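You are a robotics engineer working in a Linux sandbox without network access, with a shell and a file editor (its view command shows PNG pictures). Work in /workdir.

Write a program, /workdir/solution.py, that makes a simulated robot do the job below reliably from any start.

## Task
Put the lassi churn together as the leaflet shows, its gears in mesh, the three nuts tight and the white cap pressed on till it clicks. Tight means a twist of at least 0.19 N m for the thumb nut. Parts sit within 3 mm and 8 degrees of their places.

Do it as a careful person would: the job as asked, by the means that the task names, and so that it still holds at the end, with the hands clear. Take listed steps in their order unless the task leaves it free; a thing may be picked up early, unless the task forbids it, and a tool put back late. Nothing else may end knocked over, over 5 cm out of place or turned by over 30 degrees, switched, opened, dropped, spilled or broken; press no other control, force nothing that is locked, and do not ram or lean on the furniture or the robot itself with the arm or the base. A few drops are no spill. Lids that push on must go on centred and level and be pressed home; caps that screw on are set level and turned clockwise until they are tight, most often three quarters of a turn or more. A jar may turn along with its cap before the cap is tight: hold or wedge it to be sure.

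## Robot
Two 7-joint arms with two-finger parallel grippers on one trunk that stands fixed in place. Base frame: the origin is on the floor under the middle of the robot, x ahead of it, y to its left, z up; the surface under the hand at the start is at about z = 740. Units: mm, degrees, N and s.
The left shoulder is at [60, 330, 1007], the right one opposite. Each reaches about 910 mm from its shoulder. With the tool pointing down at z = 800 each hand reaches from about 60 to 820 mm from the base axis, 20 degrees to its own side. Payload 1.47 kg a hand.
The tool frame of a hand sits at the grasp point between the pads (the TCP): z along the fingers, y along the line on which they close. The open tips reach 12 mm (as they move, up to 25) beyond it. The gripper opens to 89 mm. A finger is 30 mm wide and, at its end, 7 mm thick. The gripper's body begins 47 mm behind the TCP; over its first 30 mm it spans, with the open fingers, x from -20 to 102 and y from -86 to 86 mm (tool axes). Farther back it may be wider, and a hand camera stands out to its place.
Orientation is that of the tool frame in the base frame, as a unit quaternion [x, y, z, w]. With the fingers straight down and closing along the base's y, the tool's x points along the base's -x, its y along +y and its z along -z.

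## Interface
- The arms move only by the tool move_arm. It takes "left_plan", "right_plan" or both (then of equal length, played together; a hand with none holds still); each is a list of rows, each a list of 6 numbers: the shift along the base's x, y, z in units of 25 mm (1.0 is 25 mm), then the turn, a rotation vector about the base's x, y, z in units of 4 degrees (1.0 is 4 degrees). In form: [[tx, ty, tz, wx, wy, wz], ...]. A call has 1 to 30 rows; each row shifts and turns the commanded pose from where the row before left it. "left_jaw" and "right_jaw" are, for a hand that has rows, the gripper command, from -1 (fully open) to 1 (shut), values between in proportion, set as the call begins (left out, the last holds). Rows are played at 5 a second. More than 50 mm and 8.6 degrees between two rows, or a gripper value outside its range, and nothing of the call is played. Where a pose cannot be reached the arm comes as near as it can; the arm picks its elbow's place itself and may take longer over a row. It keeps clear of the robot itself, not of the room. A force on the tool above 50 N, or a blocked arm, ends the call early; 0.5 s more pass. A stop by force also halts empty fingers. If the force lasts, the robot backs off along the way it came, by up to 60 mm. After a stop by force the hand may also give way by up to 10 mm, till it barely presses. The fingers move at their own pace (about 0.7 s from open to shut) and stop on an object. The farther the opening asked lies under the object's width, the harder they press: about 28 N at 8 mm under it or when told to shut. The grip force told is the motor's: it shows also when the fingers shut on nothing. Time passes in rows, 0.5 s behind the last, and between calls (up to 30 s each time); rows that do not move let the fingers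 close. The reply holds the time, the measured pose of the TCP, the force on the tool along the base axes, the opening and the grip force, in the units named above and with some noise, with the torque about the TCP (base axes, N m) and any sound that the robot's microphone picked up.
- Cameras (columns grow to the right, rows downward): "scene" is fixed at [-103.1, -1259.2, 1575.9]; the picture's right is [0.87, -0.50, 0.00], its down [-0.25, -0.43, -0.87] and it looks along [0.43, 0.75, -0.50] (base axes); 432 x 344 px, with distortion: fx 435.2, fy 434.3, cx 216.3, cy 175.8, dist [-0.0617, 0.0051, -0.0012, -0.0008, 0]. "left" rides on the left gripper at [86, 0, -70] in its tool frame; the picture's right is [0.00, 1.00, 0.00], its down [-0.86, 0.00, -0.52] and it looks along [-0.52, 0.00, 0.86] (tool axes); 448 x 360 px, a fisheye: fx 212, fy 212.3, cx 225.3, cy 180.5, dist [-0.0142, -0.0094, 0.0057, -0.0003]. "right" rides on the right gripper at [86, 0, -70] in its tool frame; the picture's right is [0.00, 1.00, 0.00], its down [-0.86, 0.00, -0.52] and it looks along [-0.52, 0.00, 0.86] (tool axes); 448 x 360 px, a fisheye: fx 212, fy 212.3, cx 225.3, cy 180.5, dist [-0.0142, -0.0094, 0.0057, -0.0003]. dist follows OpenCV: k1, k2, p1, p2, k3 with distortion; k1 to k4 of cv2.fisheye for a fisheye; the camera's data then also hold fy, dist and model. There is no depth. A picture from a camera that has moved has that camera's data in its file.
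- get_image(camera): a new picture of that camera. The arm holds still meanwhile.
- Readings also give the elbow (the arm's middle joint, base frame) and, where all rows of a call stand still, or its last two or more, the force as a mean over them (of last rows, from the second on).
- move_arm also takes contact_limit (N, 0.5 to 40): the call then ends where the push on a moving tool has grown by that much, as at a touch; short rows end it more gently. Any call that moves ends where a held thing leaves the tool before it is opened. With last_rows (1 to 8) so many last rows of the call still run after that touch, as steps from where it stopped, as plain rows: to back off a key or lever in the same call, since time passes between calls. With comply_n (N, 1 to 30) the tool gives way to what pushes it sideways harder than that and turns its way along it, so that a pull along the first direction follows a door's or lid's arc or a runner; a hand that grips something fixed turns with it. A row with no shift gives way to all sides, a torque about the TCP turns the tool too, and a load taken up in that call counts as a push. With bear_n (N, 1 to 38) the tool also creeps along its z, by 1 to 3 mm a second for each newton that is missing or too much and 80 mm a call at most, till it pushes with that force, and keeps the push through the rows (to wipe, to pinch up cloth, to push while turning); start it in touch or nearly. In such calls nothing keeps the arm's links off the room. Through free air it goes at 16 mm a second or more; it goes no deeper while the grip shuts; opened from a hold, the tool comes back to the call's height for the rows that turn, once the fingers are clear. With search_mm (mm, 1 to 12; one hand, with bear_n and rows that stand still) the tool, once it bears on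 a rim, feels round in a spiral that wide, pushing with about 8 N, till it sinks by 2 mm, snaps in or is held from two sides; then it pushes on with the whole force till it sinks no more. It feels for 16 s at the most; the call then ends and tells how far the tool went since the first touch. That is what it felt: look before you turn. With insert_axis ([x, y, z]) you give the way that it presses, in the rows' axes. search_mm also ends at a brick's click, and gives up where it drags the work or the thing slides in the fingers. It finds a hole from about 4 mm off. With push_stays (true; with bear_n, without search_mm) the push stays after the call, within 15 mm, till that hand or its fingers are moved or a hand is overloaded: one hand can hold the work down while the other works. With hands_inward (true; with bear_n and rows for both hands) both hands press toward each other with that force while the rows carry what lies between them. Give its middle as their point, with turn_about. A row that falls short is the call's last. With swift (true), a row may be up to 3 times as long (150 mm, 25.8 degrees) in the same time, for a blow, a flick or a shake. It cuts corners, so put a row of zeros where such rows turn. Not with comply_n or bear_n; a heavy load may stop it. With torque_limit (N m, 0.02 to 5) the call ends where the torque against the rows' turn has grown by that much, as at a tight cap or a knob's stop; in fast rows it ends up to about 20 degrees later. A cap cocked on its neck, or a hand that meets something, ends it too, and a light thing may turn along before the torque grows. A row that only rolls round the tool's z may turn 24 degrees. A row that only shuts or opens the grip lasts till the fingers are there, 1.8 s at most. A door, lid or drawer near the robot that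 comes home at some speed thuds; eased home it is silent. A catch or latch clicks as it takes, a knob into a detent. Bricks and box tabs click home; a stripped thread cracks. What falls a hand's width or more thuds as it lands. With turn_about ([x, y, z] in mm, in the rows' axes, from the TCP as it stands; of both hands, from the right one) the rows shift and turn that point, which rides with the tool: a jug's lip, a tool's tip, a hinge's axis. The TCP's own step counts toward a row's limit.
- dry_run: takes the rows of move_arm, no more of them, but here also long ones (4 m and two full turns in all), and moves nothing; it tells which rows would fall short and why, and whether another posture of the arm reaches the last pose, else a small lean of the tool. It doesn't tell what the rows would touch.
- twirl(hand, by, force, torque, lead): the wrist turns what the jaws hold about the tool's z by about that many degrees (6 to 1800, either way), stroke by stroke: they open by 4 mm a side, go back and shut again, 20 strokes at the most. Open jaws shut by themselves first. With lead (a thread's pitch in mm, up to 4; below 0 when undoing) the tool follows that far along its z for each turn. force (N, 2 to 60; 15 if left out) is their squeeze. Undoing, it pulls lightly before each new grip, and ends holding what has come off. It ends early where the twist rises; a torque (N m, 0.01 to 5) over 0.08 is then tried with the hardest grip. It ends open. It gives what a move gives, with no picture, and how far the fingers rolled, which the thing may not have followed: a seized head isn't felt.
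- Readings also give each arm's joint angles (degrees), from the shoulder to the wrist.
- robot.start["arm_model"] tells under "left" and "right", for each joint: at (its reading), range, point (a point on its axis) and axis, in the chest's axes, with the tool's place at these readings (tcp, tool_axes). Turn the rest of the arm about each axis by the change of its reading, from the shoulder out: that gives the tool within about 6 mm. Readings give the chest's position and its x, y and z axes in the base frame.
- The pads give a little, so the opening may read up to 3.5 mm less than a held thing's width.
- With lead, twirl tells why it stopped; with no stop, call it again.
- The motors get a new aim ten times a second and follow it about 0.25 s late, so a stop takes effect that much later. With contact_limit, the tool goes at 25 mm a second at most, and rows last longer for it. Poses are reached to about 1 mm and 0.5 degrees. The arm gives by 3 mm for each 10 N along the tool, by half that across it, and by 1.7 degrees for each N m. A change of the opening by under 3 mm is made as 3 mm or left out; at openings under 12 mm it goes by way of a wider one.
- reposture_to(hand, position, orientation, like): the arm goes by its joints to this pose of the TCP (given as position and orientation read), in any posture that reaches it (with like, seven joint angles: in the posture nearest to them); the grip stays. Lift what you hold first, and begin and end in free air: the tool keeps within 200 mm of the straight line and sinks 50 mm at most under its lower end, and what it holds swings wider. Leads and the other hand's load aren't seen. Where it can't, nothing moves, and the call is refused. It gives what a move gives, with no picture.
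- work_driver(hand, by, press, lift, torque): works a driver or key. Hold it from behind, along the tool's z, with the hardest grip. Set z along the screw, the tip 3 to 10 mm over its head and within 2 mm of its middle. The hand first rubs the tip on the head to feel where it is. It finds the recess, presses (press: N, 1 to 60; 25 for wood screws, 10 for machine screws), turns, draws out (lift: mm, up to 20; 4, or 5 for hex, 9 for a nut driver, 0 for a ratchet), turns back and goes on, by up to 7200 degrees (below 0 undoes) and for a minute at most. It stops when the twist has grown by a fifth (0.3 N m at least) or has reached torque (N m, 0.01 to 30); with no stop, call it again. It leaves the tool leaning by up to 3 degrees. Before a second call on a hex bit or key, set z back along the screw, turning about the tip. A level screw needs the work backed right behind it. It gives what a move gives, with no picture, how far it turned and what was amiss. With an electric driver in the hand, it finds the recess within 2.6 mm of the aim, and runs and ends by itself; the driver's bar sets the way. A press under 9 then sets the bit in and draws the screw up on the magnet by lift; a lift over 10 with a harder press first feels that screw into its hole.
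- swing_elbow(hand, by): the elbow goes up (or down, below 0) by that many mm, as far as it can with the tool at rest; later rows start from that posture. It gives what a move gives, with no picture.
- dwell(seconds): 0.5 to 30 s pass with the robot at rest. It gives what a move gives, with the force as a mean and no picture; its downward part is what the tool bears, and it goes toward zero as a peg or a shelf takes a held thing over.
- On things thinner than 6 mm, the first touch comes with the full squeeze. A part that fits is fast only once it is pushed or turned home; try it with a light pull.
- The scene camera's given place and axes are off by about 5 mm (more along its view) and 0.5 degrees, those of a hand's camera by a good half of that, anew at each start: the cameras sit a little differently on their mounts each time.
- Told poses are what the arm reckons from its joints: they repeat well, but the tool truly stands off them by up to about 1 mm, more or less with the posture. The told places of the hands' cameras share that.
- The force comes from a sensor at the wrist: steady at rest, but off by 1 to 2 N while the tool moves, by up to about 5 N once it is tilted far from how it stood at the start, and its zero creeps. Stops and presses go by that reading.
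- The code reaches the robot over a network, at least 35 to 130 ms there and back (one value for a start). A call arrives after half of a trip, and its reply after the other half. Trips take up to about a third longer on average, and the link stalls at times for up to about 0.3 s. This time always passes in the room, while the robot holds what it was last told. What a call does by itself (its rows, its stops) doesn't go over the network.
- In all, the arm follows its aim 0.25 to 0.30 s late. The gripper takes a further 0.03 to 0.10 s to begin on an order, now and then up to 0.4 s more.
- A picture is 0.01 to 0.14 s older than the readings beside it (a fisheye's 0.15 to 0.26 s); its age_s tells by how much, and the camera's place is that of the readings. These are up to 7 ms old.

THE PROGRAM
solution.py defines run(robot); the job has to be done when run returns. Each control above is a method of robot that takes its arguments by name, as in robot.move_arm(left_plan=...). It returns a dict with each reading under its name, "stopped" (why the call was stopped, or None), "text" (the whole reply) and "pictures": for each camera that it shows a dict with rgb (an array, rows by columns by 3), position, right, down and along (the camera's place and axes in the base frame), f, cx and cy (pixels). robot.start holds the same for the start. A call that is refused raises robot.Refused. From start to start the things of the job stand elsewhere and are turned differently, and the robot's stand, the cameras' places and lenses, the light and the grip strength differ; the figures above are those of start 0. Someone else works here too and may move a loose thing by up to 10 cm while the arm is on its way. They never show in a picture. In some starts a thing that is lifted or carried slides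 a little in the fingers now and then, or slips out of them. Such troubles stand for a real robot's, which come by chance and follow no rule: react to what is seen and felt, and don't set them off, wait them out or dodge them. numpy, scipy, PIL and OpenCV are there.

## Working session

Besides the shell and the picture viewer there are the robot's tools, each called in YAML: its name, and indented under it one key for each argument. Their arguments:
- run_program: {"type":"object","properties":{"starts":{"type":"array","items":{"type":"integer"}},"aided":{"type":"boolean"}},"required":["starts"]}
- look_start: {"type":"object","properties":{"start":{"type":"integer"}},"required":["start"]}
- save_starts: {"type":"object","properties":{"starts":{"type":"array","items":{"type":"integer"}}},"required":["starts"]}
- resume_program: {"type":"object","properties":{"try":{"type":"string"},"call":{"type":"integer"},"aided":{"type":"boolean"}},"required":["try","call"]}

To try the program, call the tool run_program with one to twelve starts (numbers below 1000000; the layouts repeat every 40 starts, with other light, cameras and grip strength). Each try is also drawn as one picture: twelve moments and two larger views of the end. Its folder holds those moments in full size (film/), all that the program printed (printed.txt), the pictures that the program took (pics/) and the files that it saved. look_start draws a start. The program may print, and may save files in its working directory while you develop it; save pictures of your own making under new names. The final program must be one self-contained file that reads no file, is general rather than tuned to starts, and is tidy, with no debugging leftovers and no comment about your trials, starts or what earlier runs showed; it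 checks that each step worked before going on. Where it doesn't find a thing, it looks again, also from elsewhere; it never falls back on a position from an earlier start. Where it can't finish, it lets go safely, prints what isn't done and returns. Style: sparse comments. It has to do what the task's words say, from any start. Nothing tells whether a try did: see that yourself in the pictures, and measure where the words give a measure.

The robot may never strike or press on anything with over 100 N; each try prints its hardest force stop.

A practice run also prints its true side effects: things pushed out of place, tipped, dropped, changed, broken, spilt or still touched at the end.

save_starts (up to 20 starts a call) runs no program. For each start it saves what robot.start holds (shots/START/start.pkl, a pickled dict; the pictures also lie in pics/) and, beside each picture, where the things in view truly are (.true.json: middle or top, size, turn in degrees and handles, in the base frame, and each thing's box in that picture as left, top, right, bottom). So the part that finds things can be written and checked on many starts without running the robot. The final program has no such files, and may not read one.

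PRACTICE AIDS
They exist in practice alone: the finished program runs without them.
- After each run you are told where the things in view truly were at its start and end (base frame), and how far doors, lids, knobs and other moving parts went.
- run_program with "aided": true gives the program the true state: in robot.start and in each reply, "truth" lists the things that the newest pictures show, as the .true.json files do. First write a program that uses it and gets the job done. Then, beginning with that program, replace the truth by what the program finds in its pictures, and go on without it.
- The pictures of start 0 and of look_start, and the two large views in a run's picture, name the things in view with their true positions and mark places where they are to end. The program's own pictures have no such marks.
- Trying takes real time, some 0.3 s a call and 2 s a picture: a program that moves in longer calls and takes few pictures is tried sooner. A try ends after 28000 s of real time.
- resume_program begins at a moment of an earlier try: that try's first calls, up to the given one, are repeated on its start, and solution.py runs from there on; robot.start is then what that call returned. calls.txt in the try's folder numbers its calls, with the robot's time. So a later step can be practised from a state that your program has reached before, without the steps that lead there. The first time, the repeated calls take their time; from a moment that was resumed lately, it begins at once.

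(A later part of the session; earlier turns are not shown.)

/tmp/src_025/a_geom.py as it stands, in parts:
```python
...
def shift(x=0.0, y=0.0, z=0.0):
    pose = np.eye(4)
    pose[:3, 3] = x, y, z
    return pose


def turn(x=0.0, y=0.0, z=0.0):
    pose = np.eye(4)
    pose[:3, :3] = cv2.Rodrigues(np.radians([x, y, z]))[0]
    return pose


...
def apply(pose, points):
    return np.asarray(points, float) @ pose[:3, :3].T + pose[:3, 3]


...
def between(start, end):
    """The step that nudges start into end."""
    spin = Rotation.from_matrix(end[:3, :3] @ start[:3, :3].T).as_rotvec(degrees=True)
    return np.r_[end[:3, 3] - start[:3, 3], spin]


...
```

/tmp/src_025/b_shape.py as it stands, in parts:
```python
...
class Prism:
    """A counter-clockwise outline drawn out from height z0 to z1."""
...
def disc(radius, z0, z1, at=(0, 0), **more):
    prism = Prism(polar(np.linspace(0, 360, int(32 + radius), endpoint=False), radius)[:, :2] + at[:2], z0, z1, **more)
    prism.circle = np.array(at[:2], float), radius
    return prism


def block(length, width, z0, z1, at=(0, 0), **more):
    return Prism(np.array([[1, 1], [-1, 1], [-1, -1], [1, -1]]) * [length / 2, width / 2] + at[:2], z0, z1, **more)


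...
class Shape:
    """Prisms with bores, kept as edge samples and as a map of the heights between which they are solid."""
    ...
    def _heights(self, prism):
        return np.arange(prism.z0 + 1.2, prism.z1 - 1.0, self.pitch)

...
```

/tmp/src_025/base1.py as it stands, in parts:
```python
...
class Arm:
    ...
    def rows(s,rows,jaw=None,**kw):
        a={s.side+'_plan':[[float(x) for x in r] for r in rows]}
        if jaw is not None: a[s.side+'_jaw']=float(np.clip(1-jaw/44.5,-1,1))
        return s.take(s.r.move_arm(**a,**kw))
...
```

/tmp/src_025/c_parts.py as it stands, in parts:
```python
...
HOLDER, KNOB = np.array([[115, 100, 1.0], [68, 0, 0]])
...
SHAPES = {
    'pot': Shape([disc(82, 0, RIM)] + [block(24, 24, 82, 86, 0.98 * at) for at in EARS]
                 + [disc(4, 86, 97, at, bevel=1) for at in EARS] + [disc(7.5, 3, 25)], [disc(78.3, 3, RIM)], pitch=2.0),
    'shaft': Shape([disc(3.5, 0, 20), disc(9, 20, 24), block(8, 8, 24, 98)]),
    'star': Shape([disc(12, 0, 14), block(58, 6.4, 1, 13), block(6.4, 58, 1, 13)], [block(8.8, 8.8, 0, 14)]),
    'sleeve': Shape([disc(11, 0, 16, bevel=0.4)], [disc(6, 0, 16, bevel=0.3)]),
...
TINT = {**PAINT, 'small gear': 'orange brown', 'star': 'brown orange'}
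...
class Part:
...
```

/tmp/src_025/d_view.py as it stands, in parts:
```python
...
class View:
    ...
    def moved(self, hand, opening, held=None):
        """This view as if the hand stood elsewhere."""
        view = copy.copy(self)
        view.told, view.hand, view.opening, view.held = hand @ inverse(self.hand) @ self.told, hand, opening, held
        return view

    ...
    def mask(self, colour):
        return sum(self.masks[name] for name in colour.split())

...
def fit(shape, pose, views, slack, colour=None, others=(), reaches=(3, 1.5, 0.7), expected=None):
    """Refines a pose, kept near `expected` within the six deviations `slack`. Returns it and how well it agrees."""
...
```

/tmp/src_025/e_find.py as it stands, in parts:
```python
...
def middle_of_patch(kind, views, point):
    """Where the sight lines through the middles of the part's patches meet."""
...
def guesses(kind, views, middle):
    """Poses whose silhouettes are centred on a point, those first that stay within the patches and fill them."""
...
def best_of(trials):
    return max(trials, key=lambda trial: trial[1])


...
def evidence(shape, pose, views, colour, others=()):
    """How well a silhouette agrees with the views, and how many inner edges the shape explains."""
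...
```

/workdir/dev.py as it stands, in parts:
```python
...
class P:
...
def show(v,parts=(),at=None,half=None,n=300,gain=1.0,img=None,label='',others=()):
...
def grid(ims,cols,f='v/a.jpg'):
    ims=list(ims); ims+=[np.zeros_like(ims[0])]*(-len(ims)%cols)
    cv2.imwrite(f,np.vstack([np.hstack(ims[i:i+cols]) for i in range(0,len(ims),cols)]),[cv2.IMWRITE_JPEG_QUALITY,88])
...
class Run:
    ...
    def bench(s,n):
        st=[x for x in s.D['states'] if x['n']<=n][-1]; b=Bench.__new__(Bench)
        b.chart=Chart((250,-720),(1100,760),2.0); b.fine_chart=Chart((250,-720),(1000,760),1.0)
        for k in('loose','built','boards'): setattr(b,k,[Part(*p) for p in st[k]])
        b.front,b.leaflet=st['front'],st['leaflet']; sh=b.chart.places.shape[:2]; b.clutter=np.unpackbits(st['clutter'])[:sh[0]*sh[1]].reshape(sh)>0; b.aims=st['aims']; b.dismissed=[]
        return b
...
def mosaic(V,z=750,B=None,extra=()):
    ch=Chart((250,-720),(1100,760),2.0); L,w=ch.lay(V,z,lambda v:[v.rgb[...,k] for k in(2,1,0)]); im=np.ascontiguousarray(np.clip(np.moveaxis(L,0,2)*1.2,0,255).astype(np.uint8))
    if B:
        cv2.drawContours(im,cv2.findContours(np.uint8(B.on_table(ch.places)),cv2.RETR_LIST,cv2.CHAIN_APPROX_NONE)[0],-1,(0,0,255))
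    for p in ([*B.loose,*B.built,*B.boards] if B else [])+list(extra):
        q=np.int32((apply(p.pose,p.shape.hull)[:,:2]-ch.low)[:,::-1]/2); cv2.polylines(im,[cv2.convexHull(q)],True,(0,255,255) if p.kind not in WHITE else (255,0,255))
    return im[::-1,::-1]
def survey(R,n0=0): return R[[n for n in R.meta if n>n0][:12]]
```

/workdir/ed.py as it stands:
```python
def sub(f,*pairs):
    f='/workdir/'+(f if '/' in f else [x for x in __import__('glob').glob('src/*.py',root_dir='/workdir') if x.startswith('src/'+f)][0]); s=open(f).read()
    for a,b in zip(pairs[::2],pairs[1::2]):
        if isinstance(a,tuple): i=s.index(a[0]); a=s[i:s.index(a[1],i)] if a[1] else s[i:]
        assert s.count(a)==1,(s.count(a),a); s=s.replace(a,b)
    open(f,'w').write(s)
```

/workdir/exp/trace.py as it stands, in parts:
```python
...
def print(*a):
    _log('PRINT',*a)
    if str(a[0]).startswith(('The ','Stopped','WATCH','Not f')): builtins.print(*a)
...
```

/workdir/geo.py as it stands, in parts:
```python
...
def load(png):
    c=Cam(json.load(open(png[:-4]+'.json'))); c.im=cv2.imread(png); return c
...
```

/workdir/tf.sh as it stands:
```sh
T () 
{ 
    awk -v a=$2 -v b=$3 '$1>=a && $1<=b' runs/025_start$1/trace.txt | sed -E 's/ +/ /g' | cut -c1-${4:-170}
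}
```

View /workdir/v/a.jpg

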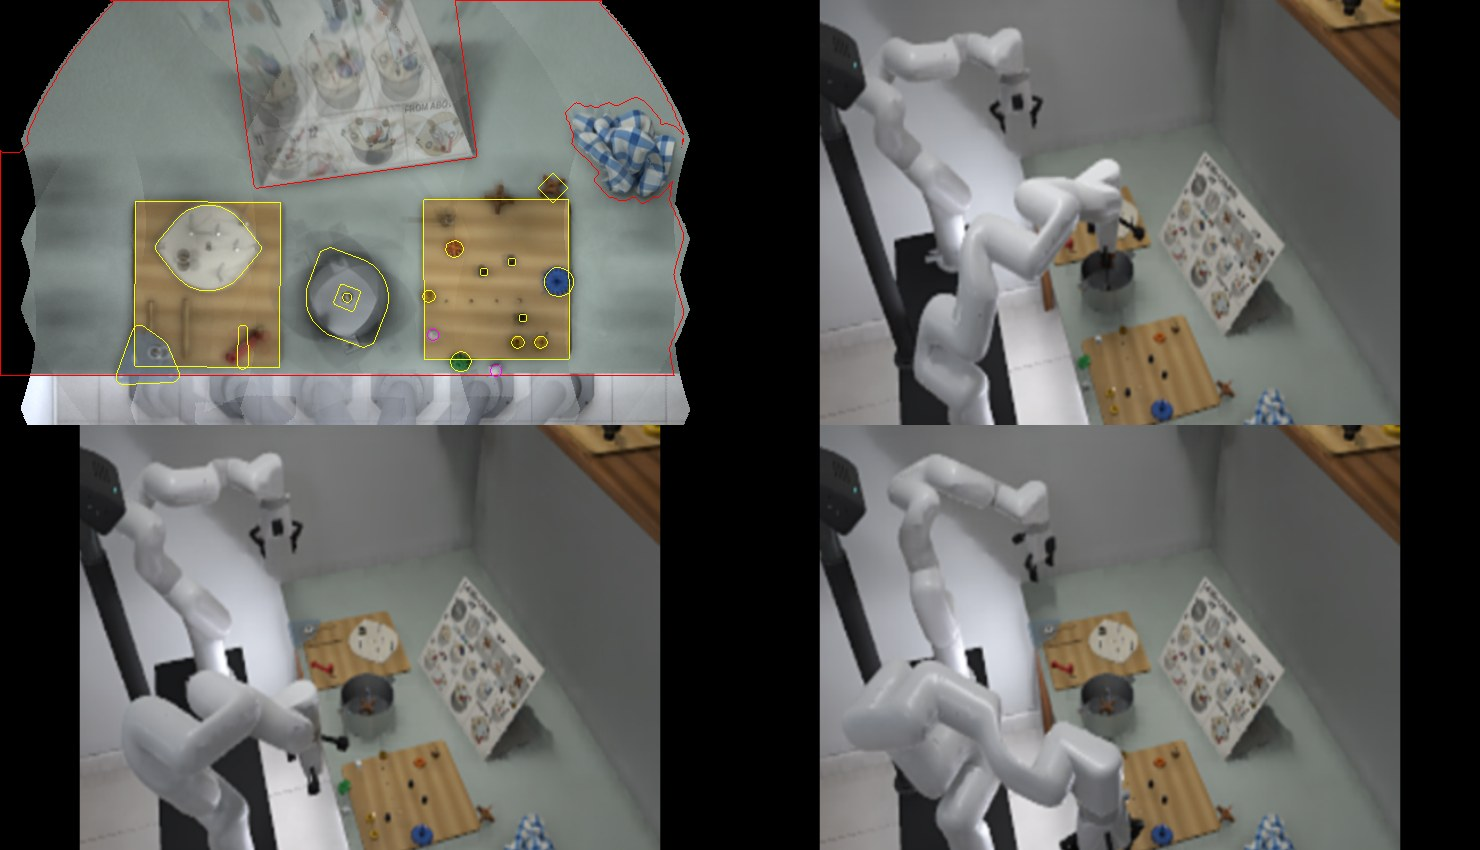

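```bash
cd /workdir && . ./tf.sh; T 73 112 131; echo; T 78 40 40 900 | tail -2|head -1; grep -n "==== crank" runs/025_start78/trace.txt;  T 78 780 900 200; echo;  T 50 40 40 900 | tail -2|head -1; grep -E "recognise => cap" runs/025_start50/trace.txt | sed -E 's/ +/ /g' | cut -c1-120 | head -12
```

```text
 112 183 refit => star [112] d[ 0.4 -0.3 -0. 0. -0. -0. ] s0.32 ov0.42 ERR[ 2.1 0.5 -0. ] y0.4 T0
 112 183 see_through ======== sleeve real 320
 121 194 recognise => sleeve [118, 121] [ 431.1 -110. 750. ] y-9.8 t66.9 s0.53 ERR[ 69.5 127.5 3.2] y-0.0 T90
 121 194 recognise => cap [118, 121] [ 430.5 -105.7 750. ] y1.4 t0.0 s0.88
 127 203 recognise => sleeve [124, 127] [ 358.5 -235.1 749.7] y-23.4 t82.9 s0.53 ERR[-1.1 3.6 0.7] y0.0 T90
 127 203 recognise => cap [124, 127] [ 356.8 -227.1 740. ] y3.4 t0.0 s0.62

 40 57 begin => [('pot', [594.0, -19.0]), ('deck', [781.0, 374.0]), ('cover', [561.0, 313.0]), ('shaft', [761.0, -171.0]), ('star', [752.0, -308.0]), ('star', [824.0, -398.0]), ('small gear', [666.0, -146.0]), ('middle gear', [680.0, -252.0]), ('large gear', [674.0, -408.0]), ('spacer', [576.0, -358.0]), ('spacer', [602.0, -210.0]), ('spacer', [502.0, -254.0]), ('nut', [500.0, -400.0]), ('nut', [500.0, -136.0]), ('nut', [588.0, -134.0]), ('crank', [564.0, 144.0]), ('sleeve', [498.0, -178.0]), ('sleeve', [554.0, -314.0])]
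286: 743  1168  see_through ======== crank real 2834
 793 1244 find_plate => deck [525.4 764.8 831.9] y-51.9 t7.9 s0.15
 793 1244 survey => [('crank', [562.0, 144.0]), ('sleeve', [552.0, -316.0]), ('sleeve', [876.0, -468.0])]
 803 1266 recognise => crank [800, 803] [591. 178.7 750. ] y-128.7 t0.0 s0.35 ERR[-0. 14.5 13.4] y168.3 T95
 832 1332 find_plate => deck [518.8 698.9 830.3] y54.8 t5.1 s0.07
 832 1332 survey => [('sleeve', [554.0, -316.0])]
 880 1402 find_plate => deck [822.5 133.3 828.8] y-154.2 t3.0 s0.17
 880 1402 survey => [('crank', [564.0, 144.0]), ('sleeve', [552.0, -314.0])]
 890 1424 recognise => crank [887, 890] [545.3 151.4 791.5] y-2.9 t73.7 s0.31 ERR[ 6.5 13.1 12.4] y-65.9 T95

 40 55 see_through ======== shaft real 150
 149 251 recognise => cap [145, 149] [424.2 4.5 752.3] y-9.8 t89.2 s0.59
 173 296 recognise => cap [170, 173] [404.7 4.2 759.8] y44.3 t140.3 s0.80
1051 1751 recognise => cap [1048, 1051] [ 893.7 -155.4 740. ] y-0.1 t0.0 s-0.10
1107 1835 recognise => cap [1104, 1107] [ 337.3 -548.9 740. ] y7.8 t0.0 s0.24
```

```bash
cd /workdir && . ./tf.sh; grep "begin =>" runs/025_start50/trace.txt | cut -c1-900;  T 78 743 760; cat > t1.py <<'E'
from dev import *
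ims=[]
R=Run('25:73')
for v in R[[124,127]]: ims+=[show(v,[],(358,-231,751),30,240),show(v,[],(358,-231,751),30,240,img=np.dstack([v.mask(TINT['sleeve'])*255]*3))]
R=Run('25:50')
for v in R[[170,173]]: ims+=[show(v,[],(404,4,758),60,240)]
R=Run('25:78'); f=[f for f in R.fits if f[1]=='crank']
for x in f[:3]:
    for v in R[x[3]]: ims+=[show(v,[],(570,138,756),70,240,label=v.n)]
for x in f[:3]:
    for v in R[x[3]]: ims+=[show(v,[Part('crank',x[2])],(570,138,756),70,240,img=np.dstack([v.mask('red')*255]*3))]
grid(ims,6); a=cv2.imread('v/a.jpg')
R=Run('25:50'); m=mosaic(survey(R),750,R.bench(50)); s=cv2.resize(cv2.imread(R.d+'/film/00_0s.png'),(700,425))
cv2.imwrite('v/a.jpg',np.vstack([a,np.hstack([m,s])]))
E
python t1.py
```

```text
  40    55  begin => [('pot', [594.0, 111.0]), ('deck', [668.0, 467.0]), ('cover', [433.0, 451.0]), ('shaft', [660.0, -71.0]), ('star', [698.0, -254.0]), ('star', [660.0, -156.0]), ('small gear', [418.0, -296.0]), ('middle gear', [464.0, -132.0]), ('large gear', [608.0, -282.0]), ('spacer', [474.0, -42.0]), ('spacer', [526.0, -158.0]), ('spacer', [362.0, -216.0]), ('nut', [432.0, -224.0]), ('nut', [514.0, -306.0]), ('nut', [400.0, -120.0]), ('crank', [470.0, 190.0]), ('sleeve', [418.0, -6.0])]
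 743 1168 refit => nut [743] d[-2. 2. -0. -0. -0. 0.1] s0.58 ov0.78 ERR[-0.2 1.8 -0. ] y-0.0 T0
 743 1168 see_through ======== crank real 2834
 754 1186 recognise => crank [751, 754] [545.6 151.7 792.2] y-3.6 t73.6 s0.29 ERR[ 6.7 13.1 12.9] y-66.6 T95
```

View /workdir/v/a.jpg

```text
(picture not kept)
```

```bash
cd /workdir && . ./tf.sh
T 60 836 905 150 | grep -v "lower => -0"| head -50; echo ...; T 60 1060 1125 150| head -30
```

```text
 840 1340 recognise => crank [837, 840] [534.4 302.9 750. ] y-107.7 t0.2 s0.94 ERR[ 1.1 -0.1 3.3] y0.3 T6
 840 1340 locate => crank real 2985
 840 1340 take left crank [534.4 302.8 777.5] h-108 t0 skew -0 hold [-0. 0. 27.5] h0 t0 w21 o37
 844 1351 refit => crank [844] d[-0.3 -0.7 -0. 0. 0. -0. ] s0.55 ERR[ 0.9 -0.8 3.3] y0.3 T6
 847 1356 take => w20.9 F[0.2 0.6 0.4] grip 28.5
 849 1356 refit => HELD crank [849] d[-0.2 -0.3 0. 0. 0. 0.2] s0.49 ERR[ 0.3 -0.8 3.3] y-1.0 T6
 857 1366 refit => deck [854, 857] d[-0.2 -2.8 0.3 0. -0. -0.4] s0.59 ERR[ 0.1 -1.5 -0.7] y0.1 T0
 857 1366 PRINT crank: the crank has slid in the fingers
 857 1366 set_down [560. 318. 749.9] y173.5 t0.0 tool [560. 318. 777.4] h173 t0
 861 1377 lower => 0.3 at [560.3 318.5 777.7] h174 t0 F[0.6 0.2 0.9]
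 871 1387 recognise => crank [868, 871] [561.3 318.3 750.9] y175.0 t5.6 s1.16 ERR[ 1.1 -0.1 1.1] y0.0 T6
 871 1387 locate => crank real 3045
 871 1387 take left crank [558.6 317.7 779.2] h175 t6 skew -0 hold [-0. 0. 28.5] h0 t0 w21 o37
 876 1398 refit => crank [876] d[-0.4 0.3 -0. -0. 0. 0.3] s0.62 ERR[ 0.7 -0. 1.1] y0.3 T6
 879 1403 take => w20.9 F[0.1 0.3 0.3] grip 27.7
 881 1404 refit => HELD crank [881] d[ 0.1 0.2 0. -0. 0. -0.4] s0.49 ERR[ 0.8 -1.2 1.1] y-0.1 T6
 889 1413 refit => deck [886, 889] d[ 0.3 0.1 0.3 -0. -0.1 0. ] s0.61 ERR[ 0.4 -1.4 -0.7] y0.1 T0
 889 1413 measure_held => d[-0.1 -0. -0.1 0. 1.9 -0.3] ERR[-0.6 -1.2 0. ] y0.3 T1
 891 1417 insert [591.3 -19.7 862. ] y171.1 t0.0 mouth [0. 0.] off [0.7 0.5 0.2]
 893 1421 lower => 12.4 at [592.4 -19.1 900.9] h171 t2 F[-0.2 0.2 -0.4]
 895 1422 measure_held => d[-0.1 0.3 1.4 0. 1.9 0.3] ERR[-2.1 -1. -2.8] y0.0 T1
 896 1424 lower => 10.9 at [592.3 -19.1 900.8] h171 t2 F[-0.5 0.3 -0.3]
 900 1429 lower => 10.4 at [592.4 -19.7 900.3] h177 t2 F[-0.4 0.4 -0.6]
 904 1434 lower => 11.1 at [592.4 -19.4 901. ] h164 t2 F[-0.3 0.4 -0.2]
...
1063 1659 lower => 10.8 at [592.7 -17.8 902.1] h-145 t7 F[-0.4 0.9 0.9]
1066 1665 lower => 11.7 at [593.3 -23.8 903. ] h131 t7 F[0.3 3.2 0.8]
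1066 1665 insert => False
1067 1666 PRINT crank: the crank does not go on
1067 1666 set_down [560. 318. 749.9] y133.7 t0.0 tool [560. 318. 778.4] h134 t0
1071 1675 lower => -0.5 at [560.1 318.2 777.9] h134 t0 F[0. 0.9 0.5]
1080 1685 recognise => crank [1077, 1080] [560. 317.3 750.1] y136.8 t5.6 s1.15 ERR[ 0.2 -0.6 0.1] y-0.2 T6
1080 1685 locate => crank real 4538
1080 1685 take left crank [557.9 319.1 778.9] h137 t6 skew 0 hold [-0. 0. 29.] h0 t0 w21 o37
1085 1697 refit => crank [1085] d[-0.9 0.3 -0. 0. 0. 0. ] s0.59 ERR[-0.7 -0.3 0.1] y-0.2 T6
1087 1700 lower => 0.3 at [557.2 319.7 779.2] h137 t6 F[-0.2 0.6 -0.1]
1088 1702 take => w20.9 F[-0.4 0.9 0.3] grip 28.2
1090 1702 refit => HELD crank [1090] d[-0.1 0.4 -0. 0. 0. 0.6] s0.50 ERR[-0.6 -0.1 0.1] y0.4 T6
1098 1713 refit => deck [1095, 1098] d[-0.2 -0.6 0.5 -0. -0.1 -0.1] s0.61 ERR[-0.1 -1.3 -0.5] y-0.4 T0
1098 1713 measure_held => d[-0.1 -0.3 0.6 0. 1.4 0.2] ERR[-1.4 -0.5 -1.3] y0.3 T1
1100 1717 insert [592.3 -20.5 862. ] y173.6 t0.0 mouth [0. 0.] off [0.4 0.3 1.4]
1102 1721 lower => 17.9 at [593.3 -20.2 908.2] h174 t1 F[-1.2 0.7 0.4]
1104 1722 measure_held => d[-0.1 0.1 0.9 0. 1.2 0.2] ERR[-2.4 -0.6 -2.8] y-0.6 T1
1105 1724 lower => 17.1 at [593.3 -20.3 908.3] h174 t1 F[-0.9 0.6 -0.4]
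1106 1727 > move_arm {'bear_n': 4, 'search_mm': 3.5, 'insert_axis': [0, 0, -1]} the left tool went since the first touch: [-0.7, 0.1, -6.6] | stopped 
1107 1728 lower => 10.5 at [592.6 -20.3 901.8] h174 t1 F[-0.8 0.9 -0.2]
1111 1733 lower => 10.9 at [593. -20.5 902.2] h-178 t1 F[-0.3 0.6 -0.2]
1115 1738 lower => 11.0 at [592.9 -20.6 902.3] h168 t1 F[-0.5 1. 0.2]
1119 1743 lower => 10.7 at [592.7 -20.4 902. ] h-172 t1 F[-0.4 0.8 0.1]
1123 1748 lower => 11.2 at [592.5 -20.6 902.5] h161 t1 F[-0.6 0.9 -0.4]
```

```bash
cd /workdir && . ./tf.sh; for s in 65 66 52 57 50; do n=$(grep "==== crank" runs/025_start$s/trace.txt | awk '{print $1}'); m=$(grep "==== cap" runs/025_start$s/trace.txt | awk '{print $1}'); echo "== $s"; T $s $n $m 150 | grep -E "measure_held|insert|lower|take (l|r)|PRINT|search" | awk '/lower/{printf "%s ",$5;next}{print}' | cut -c1-250; done
```

```text
== 65
 796 1316 take right crank [528.7 169. 768.9] h-28 t6 skew -0 hold [-0. 0. 30.] h0 t0 w21 o37
0.6  818 1363 measure_held => d[-0.1 -1.6 -0.9 -0. 0.9 0.3] ERR[-0.4 1.6 -0.7] y0.3 T0
 820 1367 insert [608.7 -55.8 862. ] y-170.0 t0.0 mouth [0. 0.] off [0.2 0.1 1.3]
11.7  825 1374 measure_held => d[-0. 0.1 0.7 0. 0.6 -0.3] ERR[-0.6 1.5 -2.2] y0.5 T1
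10.9 10.7 11.0 11.5 11.3 11.4 11.0 11.3 11.3 12.0 11.4 11.9 11.3  874 1446 insert => False
 882 1454 measure_held => d[-0.2 0.3 0.1 0. -1.5 -0. ] ERR[-0.6 1.6 -2.5] y-0.2 T3
 884 1459 insert [609.5 -55.5 862. ] y-167.7 t0.0 mouth [0. 0.] off [ 0.4 -0.3 -0.3]
17.3  888 1464 measure_held => d[-0. -0.5 0. 0. 0.2 0.1] ERR[-0.5 1. -2.8] y-0.1 T2
17.3  890 1469 > move_arm {'bear_n': 4, 'search_mm': 3.5, 'insert_axis': [0, 0, -1]} the right tool went since the first touch: [-0.4, -0.2, -6.5] | stoppe
10.6 11.0 10.4 11.0 10.7 11.5 10.9 11.4 10.9 11.8 11.1 11.8 11.3  939 1541 insert => False
 947 1549 measure_held => d[-0.1 0.1 -0.6 0. -1.1 -0.4] ERR[-0.7 0.6 -2.2] y0.6 T2
 949 1554 insert [610. -55.4 862. ] y-167.5 t0.0 mouth [0. 0.] off [-0.3 -0.4 0.2]
10.8  953 1559 measure_held => d[-0.1 -0.2 0.5 0. -0.2 0.1] ERR[-0.8 1.2 -2.5] y0.4 T1
10.3 10.8 9.6 10.8 10.4 11.5 11.0 11.7 10.9 11.9 11.1 12.3 11.9  997 1624 insert => False
 998 1625 PRINT crank: the crank does not go on
0.3 1011 1644 take right crank [ 668.5 -343.9 778.7] h132 t6 skew 0 hold [-0. 0. 28.5] h0 t0 w21 o37
0.8 1029 1673 measure_held => d[-0.1 -0.5 0.6 0. 0.8 0.1] ERR[-0.9 1.2 -1.5] y0.4 T1
1031 1678 insert [610.1 -55. 862. ] y-167.4 t0.0 mouth [0. 0.] off [0.6 0.2 0.6]
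18.1 1035 1682 measure_held => d[-0. -0.3 0.7 0. 0.9 -0.1] ERR[-0.8 1.6 -2.2] y-0.4 T0
17.3 1037 1690 > move_arm {'bear_n': 4, 'search_mm': 3.5, 'insert_axis': [0, 0, -1]} the right tool went since the first touch: [-1.7, -0.5, -17.3] | stopp
0.0 1038 1690 insert => True
== 66
 870 1370 take left crank [552. 299.8 779.1] h-108 t6 skew -0 hold [-0. 0. 28.5] h0 t0 w21 o37
-0.1  888 1396 measure_held => d[-0.1 0.8 -0.1 0. 1.3 -0.1] ERR[-0.7 -0.8 -0.5] y0.2 T0
 890 1400 insert [577.5 -2.7 862. ] y167.9 t0.0 mouth [0. 0.] off [ 0.5 -0.1 0.6]
12.7  894 1405 measure_held => d[-0.1 0.2 0.7 -0. -0.1 0. ] ERR[-0.2 -1. -0.9] y0.1 T1
11.9 11.5 12.1 11.7 12.4 11.9 12.5 12.4 12.7 12.5 12.6 12.5 12.5  943 1474 insert => False
 951 1482 measure_held => d[-0.2 -0.1 -0.2 -0. -0.4 0.1] ERR[-1.1 -1.3 -1.4] y-0.2 T2
 953 1487 insert [578.1 -3.2 862. ] y170.2 t0.0 mouth [0. 0.] off [0.3 0.2 0.1]
12.1  957 1492 measure_held => d[-0.1 0.2 0.1 0. -0.6 -0.1] ERR[-0.8 -1.4 -0.7] y0.2 T2
11.7 1.4  961 1498 insert => True
== 52
 807 1307 take left crank [347.8 207. 778.9] h-63 t7 skew 0 hold [-0. 0. 29.5] h0 t0 w21 o37
0.3  825 1335 measure_held => d[-0.1 -0.5 -0.2 -0. 1.8 -0.2] ERR[-0.3 -0.4 -2.2] y0.7 T1
 827 1339 insert [546.9 -3.3 862. ] y-103.3 t0.0 mouth [0. 0.] off [ 0.3 -0.8 0.6]
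0.9  828 1342 insert => True
== 57
 856 1415 take left crank [447.1 115.7 769.5] h-71 t6 skew 0 hold [ 0. -0. 28.5] h180 t0 w21 o37
0.3  872 1440 measure_held => d[ 0. 0. 0. -0. 0.2 0.2] ERR[1.5 0.5 1.4] y-0.2 T1
 874 1444 insert [551. 43.4 862. ] y113.6 t0.0 mouth [0. 0.] off [ 1.1 -0.5 1. ]
2.2  876 1450 insert => True
== 50
 939 1548 take left crank [479.3 220. 769.2] h-109 t3 skew 0 hold [-2.1 0. 29.9] h0 t5 w21 o29
-0.5  956 1576 measure_held => d[-0.5 0.6 1.6 -0. 1.2 0.2] ERR[-1.7 -1.3 -4.4] y-0.4 T2
 958 1581 insert [577. 21.8 862. ] y-162.8 t0.0 mouth [0. 0.] off [1. 0.9 0.2]
17.6  962 1586 measure_held => d[-0.4 0.2 0.5 -0. -0.6 -0. ] ERR[-2.2 -1. -4.9] y0.3 T4
16.4  964 1595 > move_arm {'bear_n': 4, 'search_mm': 3.5, 'insert_axis': [0, 0, -1]} the left tool went since the first touch: [-1.8, -0.1, -17.7] | stoppe
-0.0  965 1596 insert => True
```

```bash
cd /workdir && cat > t1.py <<'E'
from dev import *
R=Run('25:78'); vs=R[[751,754,800,803]]; sh=SHAPES['crank']; B=R.bench(750)
T=[]
for y in (55,63,70):
  for r in (95,-95):
    p=turn(z=y)@turn(y=-5)@turn(x=r); p=shift(*np.array([570,138,756])-apply(p,sh.middle))@p
    T.append(fit(sh,p,vs,(5,5,5,15,15,15),'red',reaches=(8,5,3,1.5,.7)))
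p,s=best_of(T); print(p,s,apply(p,sh.middle),apply(p,sh.bulk.mean(0))); pickle.dump(p,open('/tmp/p78.pkl','wb'))
m=middle_of_patch('crank',vs[:2],np.array([564,144,770.])); print(m)
G=guesses('crank',vs[:2],m); d=np.array([between(g,p) for g in G]); a=np.linalg.norm(d[:,3:],axis=1); print(len(G),[(k,d[k].round()) for k in np.flatnonzero(a<18)])
R2=Run('25:60'); f=[x for x in R2.fits if x[1]=='crank' and x[0] in (871,881,889)]
ims=[show(v,[Part('crank',p)],half=50,n=450,gain=1.5) for v in vs[:2]]
for n,k,q,ns,held in f:
    for v in R2[ns]:
        if held: v=v.moved(np.eye(4),v.opening)
        ims.append(show(v,[Part('crank',q)],half=50,n=450,gain=1.5,label=n))
grid(ims,3)
E
python t1.py
```

```text
[[  0.45  -0.02   0.89 536.71]
 [  0.87  -0.22  -0.44 117.21]
 [  0.2    0.98  -0.08 749.83]
 [  0.     0.     0.     1.  ]] 0.4706363857239377 [569.14 137.87 755.01] [574.64 151.28 758.35]
[575.51 153.9  757.9 ]
2550 [(np.int64(302), array([-11.,  -5.,   9., -10.,   9.,  -8.])), (np.int64(464), array([  1., -17.,  -2.,   2.,   4.,  16.])), (np.int64(516), array([-11.,  -2.,   0.,   2.,   5.,  -8.])), (np.int64(820), array([-11.,  -2.,  -9.,  13.,   0.,  -9.]))]
```

View /workdir/v/a.jpg

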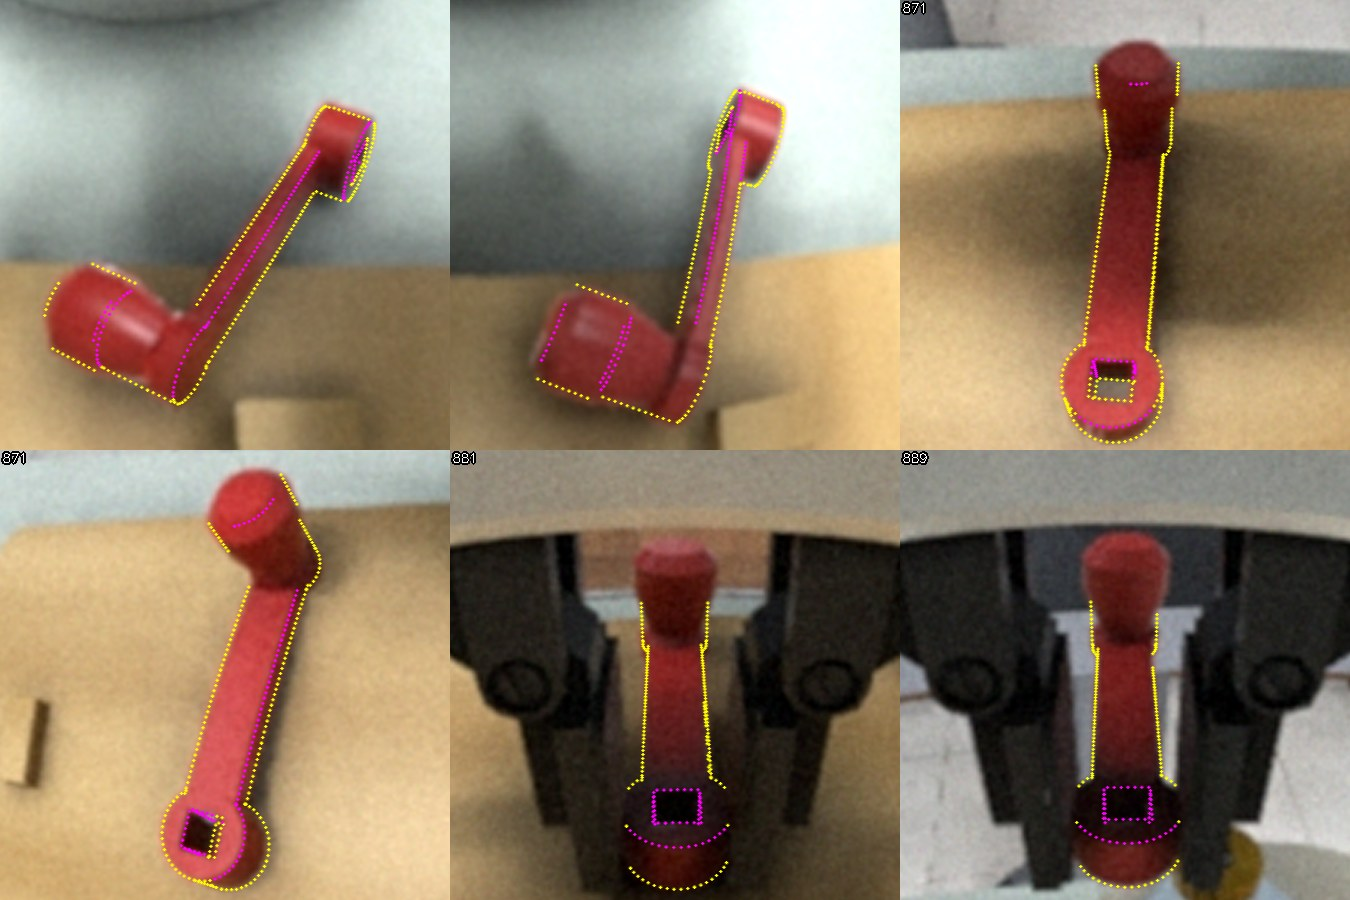

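```bash
cd /workdir && python - <<'E'
from ed import sub
sub('b_',"bevel=0.0, flare=0.0, plain=True):","bevel=0.0, flare=(0, 0), plain=True):",
"looks at its foot","looks at its foot and at its top",
("                    lean = way * prism.flare","                    rows.append(np.reshape(side"),
"""                    foot, lean = at + (radius + prism.flare[0]) * way, way * np.diff(prism.flare) / (prism.z1 - prism.z0)
                    side = [[*foot + (z - prism.z0) * lean, z, *lean, 1, prism.plain] for z in self._heights(prism)]
""",
"rounded=None):","rounded=()):","# the height of a shoulder that shows only","# the heights of shoulders that show only",
"(rows[:, 2] != self.rounded)","~np.isin(rows[:, 2], self.rounded)")
sub('c_',"flare=1.7)], [disc(3.2, 0, 10)], rounded=10","flare=(1.7, 0))], [disc(3.2, 0, 10)], rounded=[10]",
("    'crank': Shape(","    'cap': Shape"),
"""    'crank': Shape([disc(10.5, 0, 12), block(68, 13.5, 8, 12, KNOB / 2), disc(7.8, 8, 12, KNOB), disc(6.8, 12, 25, KNOB, flare=(0, 2.9)),
                    disc(9.7, 25, 35, KNOB), disc(7, 35, 38.8, KNOB, flare=(2.7, 0))], [block(8.8, 8.8, 0, 12)], rounded=[25, 35]),
""")
E
cat > t1.py <<'E'
from dev import *
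R=Run('25:78'); C=[(R[[751,754,800,803]],pickle.load(open('/tmp/p78.pkl','rb')))]
for d in ('25:60','25:65','25:57','25:52'):
    R=Run(d); f=[x for x in R.fits if x[1]=='crank' and len(x[3])==2 and x[2][2,3]<800][-1]; C.append((R[f[3]],f[2]))
P0=dict(hub=10.5,H=12,w0=6.75,w1=6.75,a0=8,a1=12,L=68,re=7.8,r0=6.8,r1=9.7,r2=7,z1=25,z2=35,z3=38.8)
def mk(hub,H,w0,w1,a0,a1,L,re,r0,r1,r2,z1,z2,z3):
    K=np.array([L,0,0.])
    return Shape([disc(hub,0,H),Prism([(L,w1),(0,w0),(0,-w0),(L,-w1)],a0,a1),disc(re,a0,a1,K),disc(r0,a1,z1,K,flare=(0,r1-r0)),disc(r1,z1,z2,K),disc(r2,z2,z3,K,flare=(r1-r2,0))],[block(8.8,8.8,0,H)],rounded=[z1,z2])
def ev(Q):
    sh=mk(**Q); o=[fit(sh,p,vs,(4,4,4,8,8,8),'red',reaches=(1.5,.7))[0] for vs,p in C]
    return np.mean([evidence(sh,p,vs,'red')*w for (vs,_),p,w in zip(C,o,(2,1,1,1,1))]),o,sh
b=ev(P0); print(b[0])
for step in (0.6,0.3):
  for k in P0:
    for s in (step,-step):
      for _ in range(4):
        Q={**P0,k:P0[k]+s*(2 if k in('z1','z2') else 1)}; r=ev(Q)
        if r[0]<=b[0]+0.001: break
        P0,b=Q,r
  print({k:round(v,1) for k,v in P0.items()},b[0])
grid([show(v,[P(b[2],p)],half=50,n=450,gain=1.5) for (vs,_),p in list(zip(C,b[1]))[:3] for v in vs[:2]],3)
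E
time python t1.py
```

```text
0.8102416301430196
{'hub': 9.9, 'H': 12, 'w0': 6.8, 'w1': 6.8, 'a0': 8, 'a1': 12, 'L': 68, 're': 8.4, 'r0': 6.8, 'r1': 9.7, 'r2': 6.4, 'z1': 25, 'z2': 35, 'z3': 38.8} 0.8426962616866606
{'hub': 9.9, 'H': 12, 'w0': 6.8, 'w1': 6.8, 'a0': 8, 'a1': 12, 'L': 68, 're': 8.4, 'r0': 6.8, 'r1': 9.7, 'r2': 6.4, 'z1': 25, 'z2': 35, 'z3': 38.8} 0.8426962616866606
real	0m18.780s
user	0m18.648s
sys	0m0.213s
```

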